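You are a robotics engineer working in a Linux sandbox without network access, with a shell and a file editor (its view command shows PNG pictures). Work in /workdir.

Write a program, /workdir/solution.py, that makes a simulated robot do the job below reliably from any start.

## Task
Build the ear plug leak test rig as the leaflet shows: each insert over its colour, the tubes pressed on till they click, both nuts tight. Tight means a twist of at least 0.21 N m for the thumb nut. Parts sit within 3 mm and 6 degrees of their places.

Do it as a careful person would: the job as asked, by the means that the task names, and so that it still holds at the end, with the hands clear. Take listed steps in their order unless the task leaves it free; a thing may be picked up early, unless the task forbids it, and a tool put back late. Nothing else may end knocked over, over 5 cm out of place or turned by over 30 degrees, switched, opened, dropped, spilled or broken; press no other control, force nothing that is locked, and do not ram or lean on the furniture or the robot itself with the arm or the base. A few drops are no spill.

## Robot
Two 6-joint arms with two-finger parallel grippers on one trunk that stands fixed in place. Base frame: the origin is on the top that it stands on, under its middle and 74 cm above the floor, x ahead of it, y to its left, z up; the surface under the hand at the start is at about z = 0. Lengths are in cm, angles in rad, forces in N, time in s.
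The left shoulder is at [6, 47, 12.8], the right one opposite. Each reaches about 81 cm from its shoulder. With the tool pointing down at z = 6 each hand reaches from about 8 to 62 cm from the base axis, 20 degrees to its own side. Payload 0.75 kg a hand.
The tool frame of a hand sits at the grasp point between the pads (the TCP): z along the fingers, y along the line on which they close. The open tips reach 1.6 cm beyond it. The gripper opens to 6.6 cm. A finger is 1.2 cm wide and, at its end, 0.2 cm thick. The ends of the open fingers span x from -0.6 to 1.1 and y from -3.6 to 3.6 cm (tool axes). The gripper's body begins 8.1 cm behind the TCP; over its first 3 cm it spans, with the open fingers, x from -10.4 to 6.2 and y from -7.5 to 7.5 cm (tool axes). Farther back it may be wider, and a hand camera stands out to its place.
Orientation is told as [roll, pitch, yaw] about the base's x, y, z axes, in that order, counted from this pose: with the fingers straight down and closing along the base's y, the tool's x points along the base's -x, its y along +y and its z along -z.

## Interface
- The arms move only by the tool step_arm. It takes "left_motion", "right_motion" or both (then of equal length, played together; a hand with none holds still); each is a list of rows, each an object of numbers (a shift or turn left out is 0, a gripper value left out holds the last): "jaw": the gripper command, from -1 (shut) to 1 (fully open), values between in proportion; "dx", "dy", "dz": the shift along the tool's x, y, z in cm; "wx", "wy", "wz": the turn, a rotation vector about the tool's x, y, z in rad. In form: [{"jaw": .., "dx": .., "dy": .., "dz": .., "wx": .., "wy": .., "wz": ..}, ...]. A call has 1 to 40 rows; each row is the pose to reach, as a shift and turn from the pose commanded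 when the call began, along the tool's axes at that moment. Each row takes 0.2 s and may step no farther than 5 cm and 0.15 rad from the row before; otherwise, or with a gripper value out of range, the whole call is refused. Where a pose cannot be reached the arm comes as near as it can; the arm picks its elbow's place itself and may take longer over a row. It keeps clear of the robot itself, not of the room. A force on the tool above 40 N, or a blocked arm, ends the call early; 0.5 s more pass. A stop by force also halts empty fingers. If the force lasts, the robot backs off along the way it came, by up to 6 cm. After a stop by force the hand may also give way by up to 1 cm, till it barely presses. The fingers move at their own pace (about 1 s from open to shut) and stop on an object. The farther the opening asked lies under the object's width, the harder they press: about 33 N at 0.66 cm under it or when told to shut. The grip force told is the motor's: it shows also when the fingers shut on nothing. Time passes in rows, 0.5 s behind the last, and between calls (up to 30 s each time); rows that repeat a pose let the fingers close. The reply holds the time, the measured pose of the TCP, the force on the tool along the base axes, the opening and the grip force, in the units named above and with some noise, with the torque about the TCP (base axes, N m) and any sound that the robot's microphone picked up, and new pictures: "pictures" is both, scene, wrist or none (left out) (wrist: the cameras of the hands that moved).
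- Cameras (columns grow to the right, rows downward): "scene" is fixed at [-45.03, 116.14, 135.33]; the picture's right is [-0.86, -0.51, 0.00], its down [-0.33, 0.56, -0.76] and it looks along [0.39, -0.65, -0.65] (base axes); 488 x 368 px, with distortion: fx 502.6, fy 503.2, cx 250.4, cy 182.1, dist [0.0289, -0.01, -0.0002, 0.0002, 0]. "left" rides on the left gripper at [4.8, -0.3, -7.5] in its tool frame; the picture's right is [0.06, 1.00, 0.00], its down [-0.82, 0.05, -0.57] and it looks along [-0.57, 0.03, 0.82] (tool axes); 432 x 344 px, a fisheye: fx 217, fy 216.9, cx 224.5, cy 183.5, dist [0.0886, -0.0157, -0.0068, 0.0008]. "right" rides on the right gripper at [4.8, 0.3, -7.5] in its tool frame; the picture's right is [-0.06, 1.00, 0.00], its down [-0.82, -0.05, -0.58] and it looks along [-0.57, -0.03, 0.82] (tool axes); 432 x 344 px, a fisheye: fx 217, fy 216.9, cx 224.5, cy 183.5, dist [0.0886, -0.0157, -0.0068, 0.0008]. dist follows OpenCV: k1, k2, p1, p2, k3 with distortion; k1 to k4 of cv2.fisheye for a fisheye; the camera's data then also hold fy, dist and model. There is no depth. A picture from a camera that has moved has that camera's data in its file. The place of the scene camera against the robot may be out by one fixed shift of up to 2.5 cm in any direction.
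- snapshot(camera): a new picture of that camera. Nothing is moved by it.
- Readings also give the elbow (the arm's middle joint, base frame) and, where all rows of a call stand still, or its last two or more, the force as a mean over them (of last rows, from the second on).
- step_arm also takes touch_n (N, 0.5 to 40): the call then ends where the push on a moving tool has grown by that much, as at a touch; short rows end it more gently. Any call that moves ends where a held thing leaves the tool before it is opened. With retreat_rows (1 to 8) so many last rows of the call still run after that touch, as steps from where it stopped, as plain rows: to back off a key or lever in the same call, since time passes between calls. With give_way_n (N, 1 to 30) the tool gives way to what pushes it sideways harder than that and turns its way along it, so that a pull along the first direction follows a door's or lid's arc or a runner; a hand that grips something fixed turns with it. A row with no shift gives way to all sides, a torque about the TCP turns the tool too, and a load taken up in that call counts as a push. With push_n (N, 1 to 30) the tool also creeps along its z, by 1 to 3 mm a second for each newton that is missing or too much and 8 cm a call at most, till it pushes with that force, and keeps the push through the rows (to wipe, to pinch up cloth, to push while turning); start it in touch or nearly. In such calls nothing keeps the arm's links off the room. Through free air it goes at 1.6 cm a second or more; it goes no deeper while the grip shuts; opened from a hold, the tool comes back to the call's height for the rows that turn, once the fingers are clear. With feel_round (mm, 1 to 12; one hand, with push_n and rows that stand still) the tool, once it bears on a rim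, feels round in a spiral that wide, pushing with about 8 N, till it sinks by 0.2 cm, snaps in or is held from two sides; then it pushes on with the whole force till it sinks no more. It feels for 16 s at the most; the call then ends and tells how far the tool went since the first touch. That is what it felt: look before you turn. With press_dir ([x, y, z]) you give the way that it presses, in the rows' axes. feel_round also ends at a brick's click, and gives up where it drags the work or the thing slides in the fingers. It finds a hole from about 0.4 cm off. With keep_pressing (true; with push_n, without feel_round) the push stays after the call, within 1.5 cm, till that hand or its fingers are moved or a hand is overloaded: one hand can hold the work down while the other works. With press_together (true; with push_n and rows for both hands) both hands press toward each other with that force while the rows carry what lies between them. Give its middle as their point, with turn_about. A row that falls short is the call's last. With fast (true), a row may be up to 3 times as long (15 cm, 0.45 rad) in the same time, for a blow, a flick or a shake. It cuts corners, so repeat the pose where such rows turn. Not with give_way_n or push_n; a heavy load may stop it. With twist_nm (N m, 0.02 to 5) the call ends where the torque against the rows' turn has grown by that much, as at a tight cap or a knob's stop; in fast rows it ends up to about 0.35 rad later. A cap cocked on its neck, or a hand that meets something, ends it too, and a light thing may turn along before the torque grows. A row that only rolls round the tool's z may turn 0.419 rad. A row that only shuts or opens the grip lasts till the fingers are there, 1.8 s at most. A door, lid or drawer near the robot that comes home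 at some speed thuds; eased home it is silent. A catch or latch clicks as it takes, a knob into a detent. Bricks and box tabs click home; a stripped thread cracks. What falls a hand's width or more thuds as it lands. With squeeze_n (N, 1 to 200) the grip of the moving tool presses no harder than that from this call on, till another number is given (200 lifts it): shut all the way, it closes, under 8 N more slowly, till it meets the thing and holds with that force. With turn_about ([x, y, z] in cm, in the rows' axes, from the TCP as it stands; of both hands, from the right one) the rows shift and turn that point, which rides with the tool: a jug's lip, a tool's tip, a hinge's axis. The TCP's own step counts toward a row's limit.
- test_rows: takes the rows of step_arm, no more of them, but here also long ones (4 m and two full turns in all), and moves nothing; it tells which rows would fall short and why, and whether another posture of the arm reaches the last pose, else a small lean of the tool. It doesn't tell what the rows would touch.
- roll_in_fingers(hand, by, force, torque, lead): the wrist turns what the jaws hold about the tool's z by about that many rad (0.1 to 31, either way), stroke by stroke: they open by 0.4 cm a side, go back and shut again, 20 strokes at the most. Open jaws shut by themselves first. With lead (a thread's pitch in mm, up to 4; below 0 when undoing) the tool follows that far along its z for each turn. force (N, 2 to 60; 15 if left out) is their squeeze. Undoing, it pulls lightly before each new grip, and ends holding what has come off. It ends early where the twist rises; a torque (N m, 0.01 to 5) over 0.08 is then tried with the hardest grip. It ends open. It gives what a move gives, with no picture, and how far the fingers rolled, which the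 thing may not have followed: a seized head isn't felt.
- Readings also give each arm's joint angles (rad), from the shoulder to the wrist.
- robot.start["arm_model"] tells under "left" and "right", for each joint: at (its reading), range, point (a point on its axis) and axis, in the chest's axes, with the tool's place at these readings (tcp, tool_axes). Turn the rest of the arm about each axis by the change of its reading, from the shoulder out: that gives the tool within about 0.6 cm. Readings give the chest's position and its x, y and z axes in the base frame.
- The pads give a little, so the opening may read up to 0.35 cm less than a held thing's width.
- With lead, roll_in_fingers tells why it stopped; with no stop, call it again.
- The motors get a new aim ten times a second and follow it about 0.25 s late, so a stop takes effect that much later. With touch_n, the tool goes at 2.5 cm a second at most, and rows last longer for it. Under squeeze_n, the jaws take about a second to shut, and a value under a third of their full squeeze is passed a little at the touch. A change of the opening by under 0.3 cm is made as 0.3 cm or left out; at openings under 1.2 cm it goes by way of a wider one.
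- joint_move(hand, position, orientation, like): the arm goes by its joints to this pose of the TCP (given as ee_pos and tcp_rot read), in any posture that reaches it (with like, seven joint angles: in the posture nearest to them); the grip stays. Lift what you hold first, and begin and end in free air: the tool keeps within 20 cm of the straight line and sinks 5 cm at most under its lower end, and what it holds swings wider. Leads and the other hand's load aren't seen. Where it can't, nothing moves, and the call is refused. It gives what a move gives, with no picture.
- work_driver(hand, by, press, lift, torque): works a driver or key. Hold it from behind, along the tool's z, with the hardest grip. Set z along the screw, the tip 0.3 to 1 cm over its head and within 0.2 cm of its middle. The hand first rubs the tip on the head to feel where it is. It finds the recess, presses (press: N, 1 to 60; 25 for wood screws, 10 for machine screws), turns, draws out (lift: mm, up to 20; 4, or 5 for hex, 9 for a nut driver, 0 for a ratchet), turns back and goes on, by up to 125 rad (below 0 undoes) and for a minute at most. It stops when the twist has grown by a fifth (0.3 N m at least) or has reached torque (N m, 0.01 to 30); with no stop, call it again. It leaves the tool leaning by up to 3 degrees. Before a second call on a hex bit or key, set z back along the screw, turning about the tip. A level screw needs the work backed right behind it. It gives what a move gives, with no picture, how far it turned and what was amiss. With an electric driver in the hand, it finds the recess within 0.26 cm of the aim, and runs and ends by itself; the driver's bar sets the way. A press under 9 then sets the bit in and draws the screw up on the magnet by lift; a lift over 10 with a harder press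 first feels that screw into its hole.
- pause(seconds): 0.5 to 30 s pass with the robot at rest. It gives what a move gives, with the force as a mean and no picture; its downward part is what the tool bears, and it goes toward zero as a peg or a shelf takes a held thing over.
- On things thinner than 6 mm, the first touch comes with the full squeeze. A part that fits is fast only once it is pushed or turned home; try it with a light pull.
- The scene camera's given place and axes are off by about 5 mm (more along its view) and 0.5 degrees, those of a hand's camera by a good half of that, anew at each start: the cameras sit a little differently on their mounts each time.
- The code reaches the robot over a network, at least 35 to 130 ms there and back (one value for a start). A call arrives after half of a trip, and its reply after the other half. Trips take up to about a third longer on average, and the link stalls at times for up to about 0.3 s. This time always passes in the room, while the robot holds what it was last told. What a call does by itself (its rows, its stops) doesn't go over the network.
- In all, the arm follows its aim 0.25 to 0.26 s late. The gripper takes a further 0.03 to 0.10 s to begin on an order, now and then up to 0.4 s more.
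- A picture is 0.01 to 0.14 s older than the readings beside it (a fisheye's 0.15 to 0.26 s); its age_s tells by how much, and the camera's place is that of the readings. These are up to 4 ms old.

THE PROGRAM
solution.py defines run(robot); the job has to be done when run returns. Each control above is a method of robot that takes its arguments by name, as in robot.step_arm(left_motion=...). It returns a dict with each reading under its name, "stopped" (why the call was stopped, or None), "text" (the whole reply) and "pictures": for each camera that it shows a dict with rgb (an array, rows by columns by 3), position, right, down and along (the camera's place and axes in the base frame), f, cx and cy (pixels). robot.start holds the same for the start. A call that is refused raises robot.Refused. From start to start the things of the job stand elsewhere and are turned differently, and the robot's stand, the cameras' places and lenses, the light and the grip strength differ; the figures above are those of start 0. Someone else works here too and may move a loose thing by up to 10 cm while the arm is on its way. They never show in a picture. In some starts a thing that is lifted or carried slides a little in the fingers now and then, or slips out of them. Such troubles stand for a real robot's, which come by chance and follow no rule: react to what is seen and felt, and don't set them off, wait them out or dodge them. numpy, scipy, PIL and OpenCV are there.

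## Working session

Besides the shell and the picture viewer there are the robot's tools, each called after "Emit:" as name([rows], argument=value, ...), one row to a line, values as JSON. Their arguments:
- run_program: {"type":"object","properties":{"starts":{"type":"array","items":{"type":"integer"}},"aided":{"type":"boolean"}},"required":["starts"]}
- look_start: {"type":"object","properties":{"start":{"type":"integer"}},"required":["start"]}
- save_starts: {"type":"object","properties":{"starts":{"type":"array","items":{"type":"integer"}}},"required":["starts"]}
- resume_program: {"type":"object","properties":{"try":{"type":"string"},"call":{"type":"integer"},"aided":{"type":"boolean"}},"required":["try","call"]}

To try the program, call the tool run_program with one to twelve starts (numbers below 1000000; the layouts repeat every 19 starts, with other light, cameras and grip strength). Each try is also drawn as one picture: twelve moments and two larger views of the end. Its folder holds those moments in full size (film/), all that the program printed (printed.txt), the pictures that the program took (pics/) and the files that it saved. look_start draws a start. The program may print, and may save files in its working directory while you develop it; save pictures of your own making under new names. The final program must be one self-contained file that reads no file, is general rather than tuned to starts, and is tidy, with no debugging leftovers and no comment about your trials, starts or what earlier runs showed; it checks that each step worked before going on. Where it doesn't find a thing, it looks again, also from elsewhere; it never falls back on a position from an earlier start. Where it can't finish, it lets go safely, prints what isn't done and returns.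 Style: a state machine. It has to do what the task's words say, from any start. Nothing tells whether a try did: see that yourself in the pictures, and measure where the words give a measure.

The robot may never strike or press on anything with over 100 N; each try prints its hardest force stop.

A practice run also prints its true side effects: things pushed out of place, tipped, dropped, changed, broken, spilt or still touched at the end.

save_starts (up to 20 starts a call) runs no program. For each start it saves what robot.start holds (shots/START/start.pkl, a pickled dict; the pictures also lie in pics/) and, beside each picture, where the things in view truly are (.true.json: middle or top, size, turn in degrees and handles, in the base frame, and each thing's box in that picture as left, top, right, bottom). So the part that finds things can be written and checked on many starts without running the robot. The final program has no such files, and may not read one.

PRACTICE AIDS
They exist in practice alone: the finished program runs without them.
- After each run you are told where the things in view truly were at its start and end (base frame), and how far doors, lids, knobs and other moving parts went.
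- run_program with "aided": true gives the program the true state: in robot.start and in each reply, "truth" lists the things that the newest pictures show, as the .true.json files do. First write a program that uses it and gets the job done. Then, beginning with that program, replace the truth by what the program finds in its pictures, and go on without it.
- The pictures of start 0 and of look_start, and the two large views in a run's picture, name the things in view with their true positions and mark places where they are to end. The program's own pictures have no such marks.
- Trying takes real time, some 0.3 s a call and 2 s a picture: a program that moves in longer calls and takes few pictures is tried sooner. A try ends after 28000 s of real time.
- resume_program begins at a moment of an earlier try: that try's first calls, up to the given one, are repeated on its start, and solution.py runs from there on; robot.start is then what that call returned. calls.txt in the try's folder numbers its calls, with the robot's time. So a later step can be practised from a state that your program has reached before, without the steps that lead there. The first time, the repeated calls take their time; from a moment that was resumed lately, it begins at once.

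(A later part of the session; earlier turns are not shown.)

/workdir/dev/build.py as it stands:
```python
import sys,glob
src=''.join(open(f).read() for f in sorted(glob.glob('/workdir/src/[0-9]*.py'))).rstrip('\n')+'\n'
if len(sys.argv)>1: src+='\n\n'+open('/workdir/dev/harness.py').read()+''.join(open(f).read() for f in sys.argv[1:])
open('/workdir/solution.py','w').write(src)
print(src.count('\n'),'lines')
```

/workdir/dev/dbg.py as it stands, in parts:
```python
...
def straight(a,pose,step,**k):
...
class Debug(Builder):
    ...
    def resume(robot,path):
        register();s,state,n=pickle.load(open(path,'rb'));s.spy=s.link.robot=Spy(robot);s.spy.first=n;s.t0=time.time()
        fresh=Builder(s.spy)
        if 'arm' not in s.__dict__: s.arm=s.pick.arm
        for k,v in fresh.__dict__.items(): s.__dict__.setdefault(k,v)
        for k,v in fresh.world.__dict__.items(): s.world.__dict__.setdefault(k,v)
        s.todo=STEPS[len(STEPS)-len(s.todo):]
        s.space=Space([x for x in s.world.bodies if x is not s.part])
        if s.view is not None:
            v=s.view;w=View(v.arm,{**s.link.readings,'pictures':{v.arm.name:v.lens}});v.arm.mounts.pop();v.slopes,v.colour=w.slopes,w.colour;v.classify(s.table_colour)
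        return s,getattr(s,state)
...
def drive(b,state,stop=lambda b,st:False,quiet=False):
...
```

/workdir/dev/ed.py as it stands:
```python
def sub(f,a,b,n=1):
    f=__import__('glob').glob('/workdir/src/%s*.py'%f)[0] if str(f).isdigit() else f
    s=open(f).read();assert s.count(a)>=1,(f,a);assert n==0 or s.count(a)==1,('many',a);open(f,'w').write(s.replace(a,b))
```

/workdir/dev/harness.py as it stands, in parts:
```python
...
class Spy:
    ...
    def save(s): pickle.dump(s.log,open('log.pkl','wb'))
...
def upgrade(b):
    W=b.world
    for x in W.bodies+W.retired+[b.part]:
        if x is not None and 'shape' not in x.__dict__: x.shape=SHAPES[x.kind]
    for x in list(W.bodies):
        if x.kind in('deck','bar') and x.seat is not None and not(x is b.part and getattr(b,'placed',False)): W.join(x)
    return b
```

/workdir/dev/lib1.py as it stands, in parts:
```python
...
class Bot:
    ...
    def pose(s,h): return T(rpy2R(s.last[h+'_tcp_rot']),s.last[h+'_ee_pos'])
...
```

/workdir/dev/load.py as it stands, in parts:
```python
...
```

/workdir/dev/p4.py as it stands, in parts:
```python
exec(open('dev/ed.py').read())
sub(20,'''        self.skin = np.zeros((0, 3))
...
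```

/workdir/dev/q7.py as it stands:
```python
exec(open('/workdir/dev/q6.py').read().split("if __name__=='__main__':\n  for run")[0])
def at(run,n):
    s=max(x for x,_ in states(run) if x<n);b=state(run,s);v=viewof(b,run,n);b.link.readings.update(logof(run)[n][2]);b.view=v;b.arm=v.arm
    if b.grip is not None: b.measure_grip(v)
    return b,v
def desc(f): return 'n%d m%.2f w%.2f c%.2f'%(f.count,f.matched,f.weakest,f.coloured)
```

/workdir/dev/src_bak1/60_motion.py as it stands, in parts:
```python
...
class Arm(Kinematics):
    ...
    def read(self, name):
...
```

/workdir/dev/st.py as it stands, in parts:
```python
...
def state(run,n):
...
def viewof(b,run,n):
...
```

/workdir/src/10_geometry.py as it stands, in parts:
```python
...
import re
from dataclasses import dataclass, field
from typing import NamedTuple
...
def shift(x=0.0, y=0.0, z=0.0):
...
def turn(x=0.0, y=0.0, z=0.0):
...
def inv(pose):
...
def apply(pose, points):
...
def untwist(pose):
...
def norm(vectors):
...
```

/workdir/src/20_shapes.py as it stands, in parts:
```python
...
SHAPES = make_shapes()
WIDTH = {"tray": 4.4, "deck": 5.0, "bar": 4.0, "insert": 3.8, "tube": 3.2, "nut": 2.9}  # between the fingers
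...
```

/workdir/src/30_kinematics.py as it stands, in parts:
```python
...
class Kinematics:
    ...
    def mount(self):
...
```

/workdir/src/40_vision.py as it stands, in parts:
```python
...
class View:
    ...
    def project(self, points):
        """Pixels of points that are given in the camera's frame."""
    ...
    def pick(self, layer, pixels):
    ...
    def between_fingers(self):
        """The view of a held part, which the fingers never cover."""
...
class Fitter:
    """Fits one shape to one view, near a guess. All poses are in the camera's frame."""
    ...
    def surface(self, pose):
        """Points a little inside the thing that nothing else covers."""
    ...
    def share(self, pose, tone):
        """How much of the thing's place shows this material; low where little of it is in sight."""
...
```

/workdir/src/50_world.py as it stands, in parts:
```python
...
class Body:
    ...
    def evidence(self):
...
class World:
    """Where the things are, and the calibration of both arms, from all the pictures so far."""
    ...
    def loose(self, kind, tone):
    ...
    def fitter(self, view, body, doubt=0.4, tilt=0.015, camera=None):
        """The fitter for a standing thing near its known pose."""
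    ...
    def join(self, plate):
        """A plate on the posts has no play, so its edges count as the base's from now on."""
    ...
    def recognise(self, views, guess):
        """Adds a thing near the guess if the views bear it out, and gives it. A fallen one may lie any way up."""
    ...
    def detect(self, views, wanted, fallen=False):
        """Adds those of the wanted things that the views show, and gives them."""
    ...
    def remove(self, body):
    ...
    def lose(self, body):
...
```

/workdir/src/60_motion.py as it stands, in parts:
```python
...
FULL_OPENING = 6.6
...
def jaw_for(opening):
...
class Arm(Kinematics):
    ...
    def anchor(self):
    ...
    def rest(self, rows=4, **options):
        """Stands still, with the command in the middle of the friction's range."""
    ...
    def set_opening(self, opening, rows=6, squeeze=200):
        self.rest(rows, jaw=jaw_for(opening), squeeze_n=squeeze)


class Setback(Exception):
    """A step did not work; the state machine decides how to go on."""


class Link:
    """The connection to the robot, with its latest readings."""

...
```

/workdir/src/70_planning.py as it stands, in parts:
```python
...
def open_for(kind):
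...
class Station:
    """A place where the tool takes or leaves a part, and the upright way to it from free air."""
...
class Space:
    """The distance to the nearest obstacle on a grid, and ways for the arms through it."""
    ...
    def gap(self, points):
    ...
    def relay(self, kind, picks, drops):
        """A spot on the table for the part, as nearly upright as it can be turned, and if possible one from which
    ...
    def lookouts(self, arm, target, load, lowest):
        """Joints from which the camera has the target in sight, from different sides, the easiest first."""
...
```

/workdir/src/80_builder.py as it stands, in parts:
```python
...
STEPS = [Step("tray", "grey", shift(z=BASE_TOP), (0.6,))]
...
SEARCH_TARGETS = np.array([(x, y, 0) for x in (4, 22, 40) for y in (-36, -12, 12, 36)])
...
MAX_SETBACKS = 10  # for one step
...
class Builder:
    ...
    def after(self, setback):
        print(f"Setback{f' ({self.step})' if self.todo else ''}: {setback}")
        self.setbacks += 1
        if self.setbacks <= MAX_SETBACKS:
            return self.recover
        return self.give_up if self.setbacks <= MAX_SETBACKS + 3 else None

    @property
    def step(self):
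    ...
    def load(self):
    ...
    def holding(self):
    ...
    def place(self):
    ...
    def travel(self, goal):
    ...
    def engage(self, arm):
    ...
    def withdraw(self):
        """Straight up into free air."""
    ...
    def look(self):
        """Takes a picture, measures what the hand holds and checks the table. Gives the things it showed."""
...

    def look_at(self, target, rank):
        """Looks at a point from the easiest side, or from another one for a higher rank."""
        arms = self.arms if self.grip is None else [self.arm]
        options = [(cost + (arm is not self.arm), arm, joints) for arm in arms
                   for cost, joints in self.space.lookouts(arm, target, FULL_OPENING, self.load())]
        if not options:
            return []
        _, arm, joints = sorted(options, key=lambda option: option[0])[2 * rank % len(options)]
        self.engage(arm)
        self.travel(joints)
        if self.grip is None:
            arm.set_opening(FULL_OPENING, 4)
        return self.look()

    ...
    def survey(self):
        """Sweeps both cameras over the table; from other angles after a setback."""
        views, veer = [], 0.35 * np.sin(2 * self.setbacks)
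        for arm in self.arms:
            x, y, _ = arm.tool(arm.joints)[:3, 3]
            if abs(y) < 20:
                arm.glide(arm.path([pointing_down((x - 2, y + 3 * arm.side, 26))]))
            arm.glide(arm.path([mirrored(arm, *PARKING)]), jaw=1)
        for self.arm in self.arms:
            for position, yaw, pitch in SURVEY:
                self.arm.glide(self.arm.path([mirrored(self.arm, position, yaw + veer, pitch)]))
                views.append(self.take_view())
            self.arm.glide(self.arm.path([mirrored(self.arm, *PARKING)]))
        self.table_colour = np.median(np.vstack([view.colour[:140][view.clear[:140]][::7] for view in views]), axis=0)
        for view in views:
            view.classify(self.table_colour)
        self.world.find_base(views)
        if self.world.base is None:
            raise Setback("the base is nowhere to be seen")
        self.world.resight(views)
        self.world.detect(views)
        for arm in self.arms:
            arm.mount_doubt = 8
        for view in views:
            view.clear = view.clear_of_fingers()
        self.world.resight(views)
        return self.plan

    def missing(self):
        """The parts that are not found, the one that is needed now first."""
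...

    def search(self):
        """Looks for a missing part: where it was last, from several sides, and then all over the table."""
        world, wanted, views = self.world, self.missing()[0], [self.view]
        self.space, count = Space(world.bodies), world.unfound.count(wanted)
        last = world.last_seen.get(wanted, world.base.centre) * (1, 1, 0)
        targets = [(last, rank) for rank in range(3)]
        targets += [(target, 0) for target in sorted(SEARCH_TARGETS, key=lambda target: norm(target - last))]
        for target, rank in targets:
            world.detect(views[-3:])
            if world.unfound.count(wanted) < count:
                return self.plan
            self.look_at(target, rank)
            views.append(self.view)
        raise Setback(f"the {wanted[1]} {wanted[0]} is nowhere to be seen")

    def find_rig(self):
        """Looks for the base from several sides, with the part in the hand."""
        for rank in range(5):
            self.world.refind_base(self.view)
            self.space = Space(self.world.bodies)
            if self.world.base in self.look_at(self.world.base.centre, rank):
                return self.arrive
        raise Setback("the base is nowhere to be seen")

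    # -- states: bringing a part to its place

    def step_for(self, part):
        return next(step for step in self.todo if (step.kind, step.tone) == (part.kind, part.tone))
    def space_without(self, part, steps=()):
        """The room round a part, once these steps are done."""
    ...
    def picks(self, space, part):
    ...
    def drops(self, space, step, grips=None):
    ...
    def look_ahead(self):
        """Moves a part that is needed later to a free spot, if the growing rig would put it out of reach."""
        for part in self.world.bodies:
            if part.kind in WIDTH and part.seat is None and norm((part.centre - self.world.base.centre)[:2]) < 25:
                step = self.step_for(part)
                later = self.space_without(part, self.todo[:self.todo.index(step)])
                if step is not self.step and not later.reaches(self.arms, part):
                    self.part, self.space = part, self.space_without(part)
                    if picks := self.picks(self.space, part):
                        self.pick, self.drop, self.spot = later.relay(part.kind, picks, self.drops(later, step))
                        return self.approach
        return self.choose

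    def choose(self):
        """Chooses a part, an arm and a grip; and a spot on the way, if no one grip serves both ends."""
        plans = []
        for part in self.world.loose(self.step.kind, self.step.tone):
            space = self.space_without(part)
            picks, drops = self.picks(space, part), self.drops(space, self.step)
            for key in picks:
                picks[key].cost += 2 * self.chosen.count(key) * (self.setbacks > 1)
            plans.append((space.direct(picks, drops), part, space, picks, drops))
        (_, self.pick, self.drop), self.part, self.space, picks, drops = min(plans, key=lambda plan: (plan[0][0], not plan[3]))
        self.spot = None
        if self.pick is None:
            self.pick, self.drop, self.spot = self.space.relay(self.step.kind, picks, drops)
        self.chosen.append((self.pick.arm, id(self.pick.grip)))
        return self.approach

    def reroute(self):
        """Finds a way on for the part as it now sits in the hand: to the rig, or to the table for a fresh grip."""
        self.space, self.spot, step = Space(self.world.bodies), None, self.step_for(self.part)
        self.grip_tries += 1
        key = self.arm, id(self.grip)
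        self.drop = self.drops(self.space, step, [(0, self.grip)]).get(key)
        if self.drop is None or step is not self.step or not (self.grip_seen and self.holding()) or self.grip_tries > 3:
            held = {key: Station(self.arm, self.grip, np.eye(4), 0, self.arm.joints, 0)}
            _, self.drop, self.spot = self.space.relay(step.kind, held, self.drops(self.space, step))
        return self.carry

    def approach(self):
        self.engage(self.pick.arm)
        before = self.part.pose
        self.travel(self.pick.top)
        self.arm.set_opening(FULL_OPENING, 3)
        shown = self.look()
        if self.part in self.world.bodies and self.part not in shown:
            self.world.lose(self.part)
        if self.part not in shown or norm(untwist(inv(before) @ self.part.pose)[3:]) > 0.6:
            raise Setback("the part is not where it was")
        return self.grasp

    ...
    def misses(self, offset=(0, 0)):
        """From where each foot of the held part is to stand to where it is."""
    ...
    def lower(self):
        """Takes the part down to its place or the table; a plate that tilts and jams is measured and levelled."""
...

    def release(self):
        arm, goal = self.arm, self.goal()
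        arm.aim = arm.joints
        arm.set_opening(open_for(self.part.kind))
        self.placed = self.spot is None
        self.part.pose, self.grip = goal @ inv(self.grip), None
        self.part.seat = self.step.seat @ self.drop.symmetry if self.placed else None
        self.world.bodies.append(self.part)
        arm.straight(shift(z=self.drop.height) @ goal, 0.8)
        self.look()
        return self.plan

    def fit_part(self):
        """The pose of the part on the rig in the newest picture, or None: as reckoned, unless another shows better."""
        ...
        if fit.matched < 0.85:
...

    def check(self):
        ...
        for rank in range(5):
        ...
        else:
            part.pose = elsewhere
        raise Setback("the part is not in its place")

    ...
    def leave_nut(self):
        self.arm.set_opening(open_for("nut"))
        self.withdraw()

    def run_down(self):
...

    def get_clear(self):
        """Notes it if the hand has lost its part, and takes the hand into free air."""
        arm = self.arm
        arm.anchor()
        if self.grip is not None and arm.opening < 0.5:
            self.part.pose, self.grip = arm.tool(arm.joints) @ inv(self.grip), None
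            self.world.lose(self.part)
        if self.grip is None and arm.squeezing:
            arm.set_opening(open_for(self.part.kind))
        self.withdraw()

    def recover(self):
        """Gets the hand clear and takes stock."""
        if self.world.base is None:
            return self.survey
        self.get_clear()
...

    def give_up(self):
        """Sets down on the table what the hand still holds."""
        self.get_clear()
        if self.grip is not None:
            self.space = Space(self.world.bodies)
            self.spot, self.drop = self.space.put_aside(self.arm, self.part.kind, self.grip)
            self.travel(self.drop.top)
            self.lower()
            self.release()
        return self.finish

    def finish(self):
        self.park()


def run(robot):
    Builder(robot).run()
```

```bash
cd /workdir && python - <<'E'
exec(open('dev/ed.py').read())
sub(10,'from dataclasses','from collections import Counter\nfrom dataclasses')
sub(80,'''    def look_at(self, target, rank):''','''    def look_at(self, target, rank, lowest=22.0):''')
sub(80,'self.space.lookouts(arm, target, FULL_OPENING, self.load())]','self.space.lookouts(arm, target, self.load(), lowest)]')
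sub(80,'        self.world.detect(views)\n','        self.world.detect(views, self.world.unfound)\n')
s=open('src/80_builder.py').read();a=s.index('    def search(self):');z=s.index('    def find_rig(')
s=s[:a]+'''    def search(self):
        """Looks for a missing part: where it was last, from several sides, and then all over the table."""
        world, wanted, views = self.world, self.missing()[0], [self.view]
        self.space = Space(world.bodies)
        last = world.last_seen.get(wanted, world.base.centre) * (1, 1, 0)
        targets = [(last, rank + self.setbacks) for rank in range(3)]
        targets += [(target, 0) for target in sorted(SEARCH_TARGETS, key=lambda target: norm(target - last))]
        for target, rank in targets:
            self.look_at(target, rank)
            views.append(self.view)
            for self.part in world.detect(views[-3:], [wanted], fallen=True):
                return self.inspect
        raise Setback(f"the {wanted[1]} {wanted[0]} is nowhere to be seen")

    def inspect(self):
        """Looks closely at a part that has been found again, from three sides, to tell how it lies."""
        part, views, self.space = self.part, [], Space(self.world.bodies)
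        self.world.bodies.remove(part)
        self.world.lose(part)
        for rank in range(3):
            self.look_at(part.centre, rank, lowest=16.0)
            views.append(self.view)
        if not self.world.recognise(views, Body(part.kind, part.tone, part.pose, fallen=True)):
            raise Setback("the part does not show from close by")
        return self.plan

'''+s[z:]
open('src/80_builder.py','w').write(s)
sub(80,'''                    if picks := self.picks(self.space, part):
                        self.pick, self.drop, self.spot = later.relay(part.kind, picks, self.drops(later, step))
                        return self.approach
''','''                    if len(self.chosen) < 4 and (picks := self.picks(self.space, part)):
                        self.pick, self.drop, self.spot = later.relay(part.kind, picks, self.drops(later, step))
                        return self.set_out
''')
sub(80,'''        if self.pick is None:
            self.pick, self.drop, self.spot = self.space.relay(self.step.kind, picks, drops)
        self.chosen.append((self.pick.arm, id(self.pick.grip)))
        return self.approach
''','''        if not picks or not drops or len(self.chosen) > 2 * MAX_SETBACKS:
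            raise Setback("no grip brings the part to its place")
        if self.pick is None:
            self.pick, self.drop, self.spot = self.space.relay(self.step.kind, picks, drops)
        return self.approach
''')
sub(80,'return self.set_out','return self.approach')
sub(80,'''        self.engage(self.pick.arm)
        before = self.part.pose
''','''        self.chosen.append((self.pick.arm, id(self.pick.grip)))
        self.engage(self.pick.arm)
        before = self.part.pose
''')
sub(80,'''        key = self.arm, id(self.grip)
        self.drop = self.drops(self.space, step, [(0, self.grip)]).get(key)
        if self.drop is None or step is not self.step or not (self.grip_seen and self.holding()) or self.grip_tries > 3:
            held = {key: Station(self.arm, self.grip, np.eye(4), 0, self.arm.joints, 0)}
            _, self.drop, self.spot = self.space.relay(step.kind, held, self.drops(self.space, step))
        return self.carry
''','''        self.drop = self.drops(self.space, step, [(0, self.grip)]).get((self.arm, id(self.grip)))
        if self.drop is None or step is not self.step or not (self.grip_seen and self.holding()) or self.grip_tries > 3:
            self.choose_spot(self.drops(self.space, step))
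        return self.carry

    def choose_spot(self, drops):
        held = {(self.arm, id(self.grip)): Station(self.arm, self.grip, np.eye(4), 0, self.arm.joints, 0)}
        _, self.drop, self.spot = self.space.relay(self.part.kind, held, drops)
''')
s=open('src/80_builder.py').read();a=s.index('    def release(self):');z=s.index('    def fit_part(')
s=s[:a]+'''    def note_left(self):
        """The part is out of the hand, and taken to be in its next place."""
        part = self.part
        part.pose, part.fallen, self.grip = self.place() @ self.drop.symmetry, False, None
        self.placed = self.spot is None
        part.seat = self.step.seat @ self.drop.symmetry if self.placed else None
        self.world.bodies.append(part)

    def release(self):
        goal = self.goal()
        self.arm.let_go(WIDTH[self.part.kind])
        self.note_left()
        self.arm.straight(shift(z=self.drop.height) @ goal, 0.8)
        self.arm.set_opening(open_for(self.part.kind), 2)
        self.look()
        return self.plan

'''+s[z:]
a=s.index('    def get_clear(self):');z=s.index('    def recover(')
s=s[:a]+'''    def get_clear(self):
        """Notes it if the hand has lost its part, and takes the hand into free air."""
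        arm = self.arm
        arm.anchor()
        if self.grip is not None and arm.opening < 1.2:
            if self.spot is None and norm(self.misses()[:, :2]).max() < 0.4:
                self.note_left()
            else:
                self.part.pose, self.grip = arm.tool(arm.joints) @ inv(self.grip), None
                self.world.lose(self.part)
        if self.grip is None and arm.squeezing:
            arm.let_go(WIDTH[self.part.kind])
        self.withdraw()

'''+s[z:]
a=s.index('    def give_up(self):');z=s.index('    def finish(')
s=s[:a]+'''    def give_up(self):
        """Sets down on the table what the hand still holds."""
        self.get_clear()
        if self.grip is not None:
            self.space = Space(self.world.bodies)
            self.choose_spot({})
            self.travel(self.drop.top)
            self.lower()
            self.release()
        return self.finish

    def set_down_here(self):
        """The last resort: sinks straight down till the part bears on something, and lets go."""
        arm = self.arm
        arm.anchor()
        if self.grip is not None:
            tool = arm.tool(arm.joints)
            points = apply(tool, self.load())
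            depth = next(depth for depth in np.arange(0, 60, 0.1)
                         if points[:, 2].min() < depth or self.space.gap(points - (0, 0, depth)).min() < 0)
            self.grip = None
            try:
                arm.straight(shift(z=-depth) @ tool, 0.3)
            finally:
                arm.let_go(WIDTH[self.part.kind])
            self.withdraw()

'''+s[z:]
open('src/80_builder.py','w').write(s)
sub(80,'''        return self.give_up if self.setbacks <= MAX_SETBACKS + 3 else None
''','''        return {1: self.give_up, 2: self.give_up, 3: self.set_down_here}.get(self.setbacks - MAX_SETBACKS)
''')
sub(80,'''            part.pose = elsewhere
''','''            part.pose, part.fallen = elsewhere, True
''')
sub(80,'''        self.arm.set_opening(open_for("nut"))
        self.withdraw()
''','''        self.arm.let_go(WIDTH["nut"])
        self.withdraw()
''')
sub(60,'''        self.rest(rows, jaw=jaw_for(opening), squeeze_n=squeeze)
''','''        self.rest(rows, jaw=jaw_for(opening), squeeze_n=squeeze)

    def let_go(self, width):
        """Stops pressing, then opens a little at a time: a sudden release flicks loose parts away."""
        self.aim = self.joints
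        self.rest(5)
        for play in (0.1, 0.5, 0.9):
            self.set_opening(width + play, 4)
''')
E
sed -i 's/^        s.todo=STEPS/        for x in s.world.bodies+s.world.retired+[s.part]:\n            if x is not None and x.kind!="base": x.shape=SHAPES[x.kind]\n        s.todo=STEPS/' dev/dbg.py
sed -i "s/if x is not None and 'shape' not in x.__dict__: x.shape/if x is not None and x.kind!='base': x.shape/" dev/harness.py
grep -n "detect\|put_aside\|free_spots" dev/*.py | cut -c1-150; grep -n "anchor" src/*.py | cut -c1-100
```

```text
dev/p1.py:15:    def detect(self, views, inventory):
dev/p1.py:17:''','''    def detect(self, views):
dev/p1.py:114:        self.world.detect(views, INVENTORY)
dev/p1.py:119:        self.world.detect(views)
dev/p1.py:128:sub(80,'''            world.detect(views[-3:], [item for item in INVENTORY if item[:2] == wanted])
dev/p1.py:131:''','''            world.detect(views[-3:])
dev/p1.py:273:            self.spot, self.drop = self.space.put_aside(self.arm, self.part.kind, self.grip)
dev/p1.py:300:''','''    def free_spots(self, kind, crews):
dev/p1.py:312:    def put_aside(self, arm, kind, grip):
dev/p1.py:314:        for pose in self.free_spots(kind, [[arm]]):
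dev/p1.py:326:        for tried, pose in enumerate(self.free_spots(kind, [{station.arm for station in end} for end in ends])):
dev/t3.py:26:    w.resight(V);t2=time.time();w.detect(V);t3=time.time()
src/60_motion.py:86:    def anchor(self):
src/60_motion.py:127:        self.anchor()
src/80_builder.py:114:        arm.anchor()
src/80_builder.py:632:        arm.anchor()
src/80_builder.py:667:        arm.anchor()
```

```bash
cd /workdir && python - <<'E'
exec(open('dev/ed.py').read())
sub(80,'lowest=16.0)','lowest=16.0 if part.kind in TIPPED else 22.0)')
sub('dev/t3.py','w.detect(V)','w.detect(V,w.unfound)')
E
cat >> dev/dbg.py <<'E'
def tilt_of(p): return np.degrees(np.arccos(np.clip(p[2,2],-1,1)))
_recognise=World.recognise
def recognise(w,views,guess):
    T=[];_s=w.sight
    def sight(v,body,*a): T.append(body);return _s(v,body,*a)
    w.sight=sight
    try: r=_recognise(w,views,guess)
    finally: del w.sight
    if guess.fallen:
        e={}
        for t in T: k=int(round(tilt_of(t.pose)));e[k]=max(e.get(k,0),int(t.evidence()))
        print('   recognise',guess.kind,guess.centre,e,None if r is None else (r.centre,'tilt %.0f'%tilt_of(r.pose),len(r.sightings)))
    return r
World.recognise=recognise
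E
cat > dev/x7.py <<'E'
def run(robot):
    b=Debug(robot);out=sys.stdout;sys.stdout=open('log.txt','w',buffering=1);notes=[]
    at_plan=lambda b,st:st.__name__=='plan'
    def go(st): drive(b,st,at_plan)
    go(b.survey);g=globals();real=g['resting_poses']
    def move(part,way):
        b.part,b.space,b.chosen,b.setbacks=part,b.space_without(part),[],0
        if way is not None: g['resting_poses']=lambda kind:[real(kind)[way]]
        try: b.pick,b.drop,b.spot=b.space.relay(part.kind,b.picks(b.space,part),b.drops(b.space,b.step) if way is None else {})
        finally: g['resting_poses']=real
        want=tilt_of(b.spot);go(b.approach)
        if b.grip is not None: go(b.reroute)
        if part in b.world.bodies: b.world.lose(part)
        go(b.search);notes.append('%s want %.0f seen %.0f z %.2f'%(part.kind,want,tilt_of(b.part.pose),b.part.pose[2,3]));return b.part
    try:
        for kind,tone,ways in (('nut','brass',(1,2,None,None)),('insert',('blue','green','orange')[int(robot.start['left_force'][0]*10)%3],(1,2,3,None,None))):
            b.todo=[s for s in STEPS if (s.kind,s.tone)==(kind,tone)][:1]+STEPS
            part=min(b.world.loose(kind,tone),key=lambda p:norm(p.centre-(22,0,0)))
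            for way in ways:
                if way is None and tilt_of(part.pose)<10: break
                try: part=move(part,way)
                except Setback as e: notes.append(str(e))
    except Exception: notes.append(traceback.format_exc()[-600:])
    b.spy.save();sys.stdout=out;print('\n'.join(notes))
E
python dev/build.py dev/dbg.py dev/x7.py && timeout 500 python dev/t3.py runs/046_start43 runs/047_start50 2>&1 | tail -8
```

```text
2206 lines
43 lllrr 13 t 5.0 0.3 8.5 5.5 [] 
50 llllrrr 13 t 5.0 0.3 6.9 3.8 [] 
```

Emit:
run_program(starts=[63,66,72])

```text
start 63: the program ran to its end; ended at 447 s after 146 calls; force stops 0; side effects: none; picture: runs/050_start63/film.png
truly, at the start (base frame, cm): leak rig base middle [33.4, -13.7, 9.5], turned 150.0 degrees; drip tray middle [11.1, -10.5, 1.3], turned -99.0 degrees; deck plate middle [33.8, 29.4, 0.5], turned 5.0 degrees; canal insert middle [34.0, 8.9, 2.2], turned -141.0 degrees; canal insert middle [19.3, -30.7, 2.2], turned -144.0 degrees; canal insert middle [34.0, 17.0, 2.2], turned 138.0 degrees; clamp bar middle [36.2, -41.0, 0.6], turned -87.0 degrees; water tube middle [28.0, -31.8, 1.5], turned -38.0 degrees; water tube middle [44.2, -9.3, 1.5], turned 145.0 degrees; water tube middle [45.1, 6.5, 1.5], turned -96.0 degrees; thumb nut middle [42.2, 16.7, 0.8], turned -38.0 degrees; thumb nut middle [21.9, 13.9, 0.8], turned -58.0 degrees; leak rig leaflet middle [60.4, -9.0, 13.3], turned -90.0 degrees
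truly, at the end (base frame, cm): leak rig base middle [33.4, -13.7, 9.5], turned 150.0 degrees; drip tray middle [11.1, -10.5, 1.3], turned -99.0 degrees; deck plate middle [33.8, 29.4, 0.5], turned 5.0 degrees; canal insert middle [34.0, 8.9, 2.2], turned -141.0 degrees; canal insert middle [19.3, -30.7, 2.2], turned -144.0 degrees; canal insert middle [19.6, 14.0, 2.2], turned 14.0 degrees; clamp bar middle [36.2, -41.0, 0.6], turned -87.0 degrees; water tube middle [28.0, -31.8, 1.5], turned -38.0 degrees; water tube middle [44.2, -9.3, 1.5], turned 145.0 degrees; water tube middle [45.1, 6.5, 1.5], turned -96.0 degrees; thumb nut middle [42.2, 16.7, 0.8], turned -38.0 degrees; thumb nut middle [13.4, 5.6, 1.4], turned -90.0 degrees
nut want 90 seen 90 z 1.42
there is no spot to set the part down
nut want 0 seen 90 z 1.42
nut want 0 seen 90 z 1.42
insert want 53 seen 53 z 0.80
insert want 90 seen 53 z 0.80
insert want 123 seen 53 z 0.80
insert want 0 seen 53 z 0.80
insert want 0 seen 53 z 0.80

start 66: the program ran to its end; ended at 1185 s after 382 calls; force stops 0; side effects: none; picture: runs/050_start66/film.png
truly, at the start (base frame, cm): leak rig base middle [27.1, -4.5, 9.5], turned -89.0 degrees; drip tray middle [16.4, -13.2, 1.3], turned -100.0 degrees; deck plate middle [33.6, 29.0, 0.5], turned -83.0 degrees; canal insert middle [29.8, -35.3, 2.2], turned 169.0 degrees; canal insert middle [-0.9, -15.7, 2.2], turned 7.0 degrees; canal insert middle [25.8, 14.0, 2.2], turned -164.0 degrees; clamp bar middle [44.9, -35.1, 0.6], turned 104.0 degrees; water tube middle [38.9, 5.7, 1.5], turned -18.0 degrees; water tube middle [12.8, -27.3, 1.5], turned -86.0 degrees; water tube middle [31.8, -27.3, 1.5], turned 148.0 degrees; thumb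 nut middle [-1.7, 7.8, 0.8], turned -173.0 degrees; thumb nut middle [12.5, 12.6, 0.8], turned -175.0 degrees; teal swim shirt middle [28.3, 62.0, 3.0], its own corners (two of the hem, then the upper outer ends) [[20.6, 64.1, 0.2], [27.2, 59.1, 0.5], [27.1, 53.4, 0.1], [22.8, 70.9, 0.1]], the middle of its top edge [38.2, 59.5, 0.9], 18% lying open
truly, at the end (base frame, cm): leak rig base middle [27.1, -4.5, 9.5], turned -89.0 degrees; drip tray middle [16.4, -13.2, 1.3], turned -100.0 degrees; deck plate middle [33.6, 29.0, 0.5], turned -83.0 degrees; canal insert middle [23.8, -24.0, 2.2], turned 62.0 degrees; canal insert middle [-0.9, -15.7, 2.2], turned 7.0 degrees; canal insert middle [25.8, 14.0, 2.2], turned -164.0 degrees; clamp bar middle [44.9, -35.1, 0.6], turned 104.0 degrees; water tube middle [38.9, 5.7, 1.5], turned -18.0 degrees; water tube middle [12.8, -27.3, 1.5], turned -86.0 degrees; water tube middle [31.8, -27.3, 1.5], turned 148.0 degrees; thumb nut middle [-1.7, 7.8, 0.8], turned -173.0 degrees; thumb nut middle [27.0, 5.3, 18.5], turned 124.0 degrees; teal swim shirt middle [28.3, 62.0, 3.0], its own corners (two of the hem, then the upper outer ends) [[20.6, 64.1, 0.2], [27.2, 59.1, 0.5], [27.1, 53.4, 0.1], [22.8, 70.9, 0.1]], the middle of its top edge [38.2, 59.5, 0.9], 18% lying open
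nut want 90 seen 0 z 17.75
there is no spot to set the part down
insert want 53 seen 53 z 0.85
insert want 90 seen 53 z 0.85
insert want 123 seen 53 z 0.85
insert want 0 seen 53 z 0.85
insert want 0 seen 90 z 0.69

start 72: the program ran to its end; ended at 459 s after 158 calls; force stops 0; side effects: none; picture: runs/050_start72/film.png
truly, at the start (base frame, cm): leak rig base middle [33.0, -4.0, 9.5], turned -90.0 degrees; drip tray middle [23.9, -5.2, 1.3], turned -91.0 degrees; deck plate middle [41.0, 32.5, 0.5], turned -7.0 degrees; canal insert middle [20.8, -19.1, 2.2], turned 16.0 degrees; canal insert middle [13.2, -19.3, 2.2], turned 19.0 degrees; canal insert middle [45.3, 11.3, 2.2], turned -154.0 degrees; clamp bar middle [39.5, -32.3, 0.6], turned -13.0 degrees; water tube middle [12.6, -31.3, 1.5], turned -153.0 degrees; water tube middle [37.1, -23.8, 1.5], turned -77.0 degrees; water tube middle [44.3, -0.8, 1.5], turned -95.0 degrees; thumb nut middle [27.1, 14.5, 0.8], turned -55.0 degrees; thumb nut middle [15.7, 0.5, 0.8], turned -35.0 degrees; leak rig leaflet middle [60.4, -4.0, 13.3], turned -90.0 degrees
truly, at the end (base frame, cm): leak rig base middle [33.0, -4.0, 9.5], turned -90.0 degrees; drip tray middle [23.9, -5.2, 1.3], turned -91.0 degrees; deck plate middle [41.0, 32.5, 0.5], turned -7.0 degrees; canal insert middle [20.8, -19.1, 2.2], turned 16.0 degrees; canal insert middle [13.5, -12.2, 2.2], turned -21.0 degrees; canal insert middle [45.3, 11.3, 2.2], turned -154.0 degrees; clamp bar middle [39.5, -32.3, 0.6], turned -13.0 degrees; water tube middle [12.6, -31.3, 1.5], turned -153.0 degrees; water tube middle [37.1, -23.8, 1.5], turned -77.0 degrees; water tube middle [44.3, -0.8, 1.5], turned -95.0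 degrees; thumb nut middle [27.1, 14.5, 0.8], turned -55.0 degrees; thumb nut middle [33.0, 5.8, 18.5], turned 22.0 degrees; leak rig leaflet middle [60.4, -4.0, 13.3], turned -90.0 degrees
nut want 90 seen 90 z 0.69
there is no spot to set the part down
there is no spot to set the part down
there is no spot to set the part down
insert want 53 seen 53 z 0.80
insert want 90 seen 90 z -0.56
 in move
    try: b.pick,b.drop,b.spot=b.space.relay(part.kind,b.picks(b.space,part),b.drops(b.space,b.step) if way is None else {})
                              ~~~~~~~~~~~~~^^^^^^^^^^^^^^^^^^^^^^^^^^^^^^^^^^^^^^^^^^^^^^^^^^^^^^^^^^^^^^^^^^^^^^^^^^^^^^^^
  File "solution.py", line 1296, in relay
    for rests in resting_poses(kind):
                 ~~~~~~~~~~~~~^^^^^^
  File "solution.py", line 2190, in <lambda>
    if way is not None: g['resting_poses']=lambda kind:[real(kind)[way]]
                                                        ~~~~~~~~~~^^^^^
IndexError: list index out of range
```

```bash
cd /workdir && for s in 63 66 72; do echo == $s; grep -v "^ *#[0-9]* look [A-Za-z]*$" runs/050_start$s/log.txt | sed 's/fit the //; s/ at x = [-0-9.]*//' | cut -c1-170 | head -48; done
```

```text
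== 63
#0 t0/0 survey tray
   unfound []
#39 t121/93 approach nut
#42 t148/104 grasp nut
#50 t167/117 carry nut
#50 t167/117 arrive nut
   #52 look t miss [[0.85, 0.19, 5.47]] Fz -1.5
#52 t177/125 seat nut
#58 t194/139 release nut
#65 t206/147 search nut
   recognise nut [14.    5.6   0.71] {0: 35, 90: 70, 180: 33} (array([13.95,  5.74,  1.42]), 'tilt 90', 2)
#68 t215/155 inspect nut
   recognise nut [13.95  5.74  1.42] {0: 30, 90: 116, 180: 29} (array([13.97,  5.7 ,  1.24]), 'tilt 90', 3)
#77 t240/175 approach nut
SETBACK Setback (nut): the part is not where it was
#80 t256/184 recover nut
#82 t260/186 search nut
Traceback (most recent call last):
  File "solution.py", line 2161, in drive
    try: state=state()
               ~~~~~^^
  File "solution.py", line 1607, in search
    world, wanted, views = self.world, self.missing()[0], [self.view]
                                       ~~~~~~~~~~~~~~^^^
IndexError: list index out of range

#82 t260/189 approach nut
SETBACK Setback (nut): the part is not where it was
#85 t267/193 recover nut
#87 t270/195 search nut
Traceback (most recent call last):
  File "solution.py", line 2161, in drive
    try: state=state()
               ~~~~~^^
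  File "solution.py", line 1607, in search
    world, wanted, views = self.world, self.missing()[0], [self.view]
                                       ~~~~~~~~~~~~~~^^^
IndexError: list index out of range

#87 t270/197 approach green insert
#90 t284/204 grasp green insert
#98 t304/215 carry green insert
#98 t304/215 arrive green insert
   #100 look Bdti miss [[-1.38, 0.33, 5.4]] Fz 0.0
#100 t314/223 seat green insert
#106 t329/232 release green insert
#113 t341/240 search green insert
   recognise insert [20.8  14.    2.33] {0: 30, 53: 134, 90: 0, 123: 71} (array([20.17, 14.08,  2.2 ]), 'tilt 53', 2)
== 66
#0 t0/0 survey tray
   unfound []
#38 t110/87 approach nut
#41 t137/100 grasp nut
   #49 look din grip d [-0.   0.  -0.   0.2  1.   0.4]
#49 t156/112 carry nut
#49 t156/112 arrive nut
   #51 look ttin grip d [ 0.   7.9  0.  -2.  -0.   1.8] miss [[2.24, 1.31, 5.31]] Fz -0.3
SETBACK Setback (nut): the part has slid in the fingers, or its place has moved
#51 t166/119 recover nut
   #53 look ttin miss [[1.72, 2.32, 13.07]] Fz -2.4
#53 t173/126 reroute nut
    left [12.34 12.71  0.71] cost 1.3 0.8 tilt 26 h 5.5 3.75 
#53 t173/126 carry nut
#55 t182/133 arrive nut
   #57 look Bldtti miss [[-0.76, -1.41, 3.82]] Fz 2.4
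#57 t187/139 seat nut
   #65 look Bldtti miss [[0.83, 0.91, 0.52]] Fz 1.2
#66 t199/150 release nut
#73 t210/159 search nut
   recognise nut [  9.2  -14.4    0.71] {0: 0, 90: 0, 180: 0} None
   recognise nut [  9.2  -14.4    0.71] {0: 0, 90: 0, 180: 0} None
   recognise nut [ 40.8  -10.8    0.71] {0: 0, 90: 0, 180: 0} None
   recognise nut [ 36.4  -14.4    0.71] {0: 0, 90: 0, 180: 0} None
   recognise nut [ 40.8  -10.8    0.71] {0: 0, 90: 0, 180: 0} None
   recognise nut [ 36.4  -14.4    0.71] {0: 0, 90: 0, 180: 0} None
SETBACK Setback (nut): the brass nut is nowhere to be seen
#124 t370/256 recover nut
#126 t374/260 approach blue insert
#129 t386/267 grasp blue insert
   #137 look btt grip d [ 0.2  0.5 -0.3  0.5  1.5  0.7]
#137 t403/277 carry blue insert
#137 t403/277 arrive blue insert
   #139 look Bttt miss [[0.58, -0.04, 5.5]] Fz -1.0
#139 t412/284 seat blue insert
#145 t424/295 release blue insert
#152 t436/302 search blue insert
   recognise insert [ 23.6  -23.6    2.33] {0: 29, 53: 148, 90: 0, 123: 68} (array([ 24.05, -23.97,   2.25]), 'tilt 53', 2)
#155 t443/314 inspect blue insert
   recognise insert [ 24.05 -23.97   2.25] {0: 59, 53: 200, 90: 38, 123: 70} (array([ 24.06, -23.98,   2.24]), 'tilt 53', 3)
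#164 t478/341 approach blue insert
SETBACK Setback (blue insert): the part is not where it was
#168 t498/351 recover blue insert
#170 t502/354 search blue insert
   #191 look Bltttti GONE bar
SETBACK Setback (blue insert): the brass nut is nowhere to be seen
#222 t665/449 recover blue insert
#224 t669/453 approach blue insert
== 72
#0 t0/0 survey tray
   unfound []
#39 t118/93 approach nut
#42 t148/107 grasp nut
#50 t167/118 carry nut
#50 t167/118 arrive nut
   #52 look ii grip d [ 0.   9.5  0.  -2.3 -0.   1.4] miss [[0.75, 2.41, 5.06]] Fz -1.6
SETBACK Setback (nut): the part has slid in the fingers, or its place has moved
#52 t177/127 recover nut
   #53 look ii miss [[0.48, 2.48, 5.13]] Fz -1.1
#53 t179/129 reroute nut
    left [16.19  0.51  0.71] cost 1.6 0.8 tilt 24 h 5.5 3.75 
#53 t179/129 carry nut
   #56 look Bldttin grip d [ 0.  -0.1  0.   0.1 -0.  -0.8]
#56 t192/140 arrive nut
   #58 look Bltti miss [[-0.98, 0.28, 3.76]] Fz -4.0
#58 t197/145 seat nut
   #66 look Bldttti miss [[-0.16, -0.6, 1.38]] Fz 0.0
   #77 look Bldttti miss [[-1.35, -0.29, 0.86]] Fz -1.2
#78 t218/167 release nut
#85 t230/175 search nut
   recognise nut [45.2   4.8   0.71] {0: 0, 90: 0, 180: 0} None
   recognise nut [42.4   4.4   0.71] {0: 0, 90: 25, 180: 0} (array([41.27,  3.88,  0.69]), 'tilt 90', 1)
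#88 t238/183 inspect nut
   recognise nut [41.27  3.88  0.69] {0: 0, 90: 0, 180: 0} None
SETBACK Setback (nut): the part does not show from close by
#97 t268/203 recover nut
#99 t274/210 approach orange insert
   #103 look ttii base d 0.3 -0.4 -0.0
#103 t295/221 grasp orange insert
#111 t314/233 carry orange insert
#111 t314/233 arrive orange insert
   #113 look Bbtti miss [[-0.7, 0.13, 5.34]] Fz -1.2
#113 t322/239 seat orange insert
#119 t337/250 release orange insert
#126 t349/257 search orange insert
   recognise insert [ 14.   -12.8    2.33] {0: 28, 53: 129, 90: 28, 123: 79} (array([ 13.87, -12.18,   2.2 ]), 'tilt 53', 2)
#129 t356/266 inspect orange insert
   recognise insert [ 13.87 -12.18   2.2 ] {0: 61, 53: 198, 90: 42, 123: 126} (array([ 13.86, -12.17,   2.21]), 'tilt 53', 3)
#138 t384/289 approach orange insert
SETBACK Setback (orange insert): the part is not where it was
#142 t411/304 recover orange insert
#144 t415/307 search orange insert
   recognise nut [51.6  14.4   0.71] {0: 0, 90: 26, 180: 0} (array([50.93, 14.37, -0.56]), 'tilt 90', 1)
#147 t425/316 inspect orange insert
   recognise nut [50.93 14.37 -0.56] {0: 0, 90: 31, 180: 0} None
SETBACK Setback (orange insert): the part does not show from close by
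#156 t452/335 recover orange insert
```

```bash
cd /workdir && python dev/mont.py dev/m.png 4 1 runs/050_start72/v050.jpg runs/050_start72/v052.jpg runs/050_start66/v049.jpg runs/050_start66/v051.jpg runs/050_start63/v050.jpg runs/050_start63/v074.jpg runs/050_start66/v161.jpg runs/050_start66/v191.jpg
```

```text
(no output)
```

View /workdir/dev/m.png

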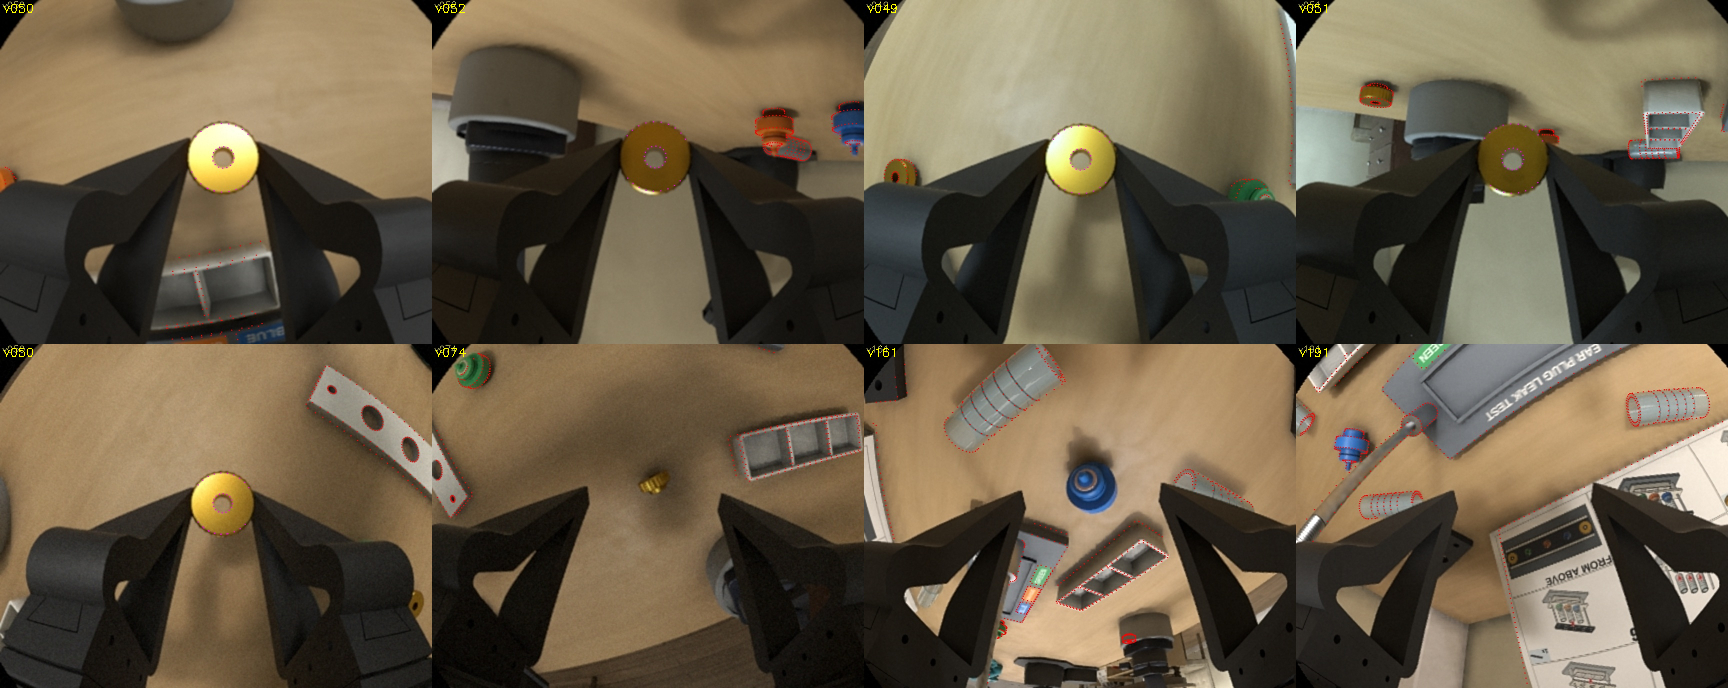

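```bash
cd /workdir && cat > dev/x8.py <<'E'
exec(open('/workdir/dev/q7.py').read())
for run,ns in (('050_start72',(50,52)),('050_start66',(49,51))):
    b=state(run,ns[0])
    for n in ns:
        v=viewof(b,run,n);tc=inv(v.arm.mount());held=inv(b.pinch);c=shift(held[0,3],0,held[2,3])@turn(y=np.arctan2(held[0,2],held[2,2]))
        for slack,d in((0.01,0.05),(0.01,0.3),(0.03,0.3),(0.1,0.3)):
            f=Fitter(v.between_fingers(),SHAPES['nut'],'brass',tc@c,tc@shift(z=1.0),(0.01,slack,0.01,d,0.05,d)).run()
            print(n,slack,d,desc(f),untwist(inv(tc@c)@f.pose)*np.r_[[57.3]*3,[10]*3])
run='050_start66';b=state(run,170);v=viewof(b,run,191);bar=[x for x in b.world.bodies if x.kind=='bar'][0]
F=b.world.fitter(v,bar);print(desc(F.run()),F.share(F.guess,'table'));P=v.project(apply(F.guess,F.surface(F.guess)));print(P.round(),v.pick(v.lens['rgb'],P),v.pick(v.colour,P))
E
python dev/x8.py | head -60
```

```text
50 0.01 0.05 n47 m1.00 w0.75 c0.74 [-0.04  0.03 -0.02  0.44  0.42  0.25]
50 0.01 0.3 n48 m1.00 w0.75 c0.74 [-0.03  0.01 -0.02  0.45  0.42  0.37]
50 0.03 0.3 n48 m1.00 w0.75 c0.74 [-0.03  0.03 -0.02  0.45  0.42  0.37]
50 0.1 0.3 n48 m1.00 w0.75 c0.75 [-0.03  0.04 -0.02  0.44  0.42  0.37]
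52 0.01 0.05 n47 m0.66 w0.59 c0.97 [-0.    0.23 -0.02  0.12  0.41  0.32]
52 0.01 0.3 n48 m0.71 w0.63 c0.97 [-0.01  0.16 -0.02  0.01  0.37  1.74]
52 0.03 0.3 n45 m0.71 w0.59 c0.97 [-0.02  1.32 -0.02 -0.25  0.37  1.62]
52 0.1 0.3 n45 m0.87 w0.75 c0.97 [-0.03  9.49 -0.02 -2.07  0.39  1.6 ]
49 0.01 0.05 n45 m1.00 w0.75 c0.96 [-0.05  0.04 -0.01  0.26  0.2   0.34]
49 0.01 0.3 n45 m1.00 w0.75 c0.96 [-0.05 -0.04 -0.01  0.31  0.2   0.59]
49 0.03 0.3 n45 m1.00 w0.75 c0.96 [-0.05 -0.31 -0.01  0.37  0.2   0.63]
49 0.1 0.3 n46 m1.00 w0.75 c0.96 [-0.05 -0.78 -0.01  0.48  0.2   0.67]
51 0.01 0.05 n45 m0.56 w0.56 c0.97 [-0.02  0.14 -0.01  0.11  0.12  0.45]
51 0.01 0.3 n45 m0.73 w0.67 c0.97 [-0.02  0.14 -0.01 -0.04  0.19  2.33]
51 0.03 0.3 n45 m0.73 w0.67 c0.97 [-0.02  1.2  -0.01 -0.28  0.18  2.25]
51 0.1 0.3 n45 m0.78 w0.73 c0.97 [-0.03  7.98 -0.01 -1.81  0.18  2.21]
n13 m1.00 w0.75 c0.00 0.6666666666666666
[[165. 204.]
 [165. 207.]
 [164. 209.]
 [163. 207.]
 [162. 209.]
 [162. 211.]] [[37 33 29]
 [37 34 28]
 [37 34 29]
 [38 35 29]
 [38 35 30]
 [39 35 30]] [[ 0.03 -0.01 -1.32]
 [ 0.02 -0.04 -1.32]
 [ 0.04 -0.03 -1.32]
 [ 0.02 -0.02 -1.3 ]
 [ 0.03 -0.02 -1.31]
 [ 0.04 -0.04 -1.31]]
```

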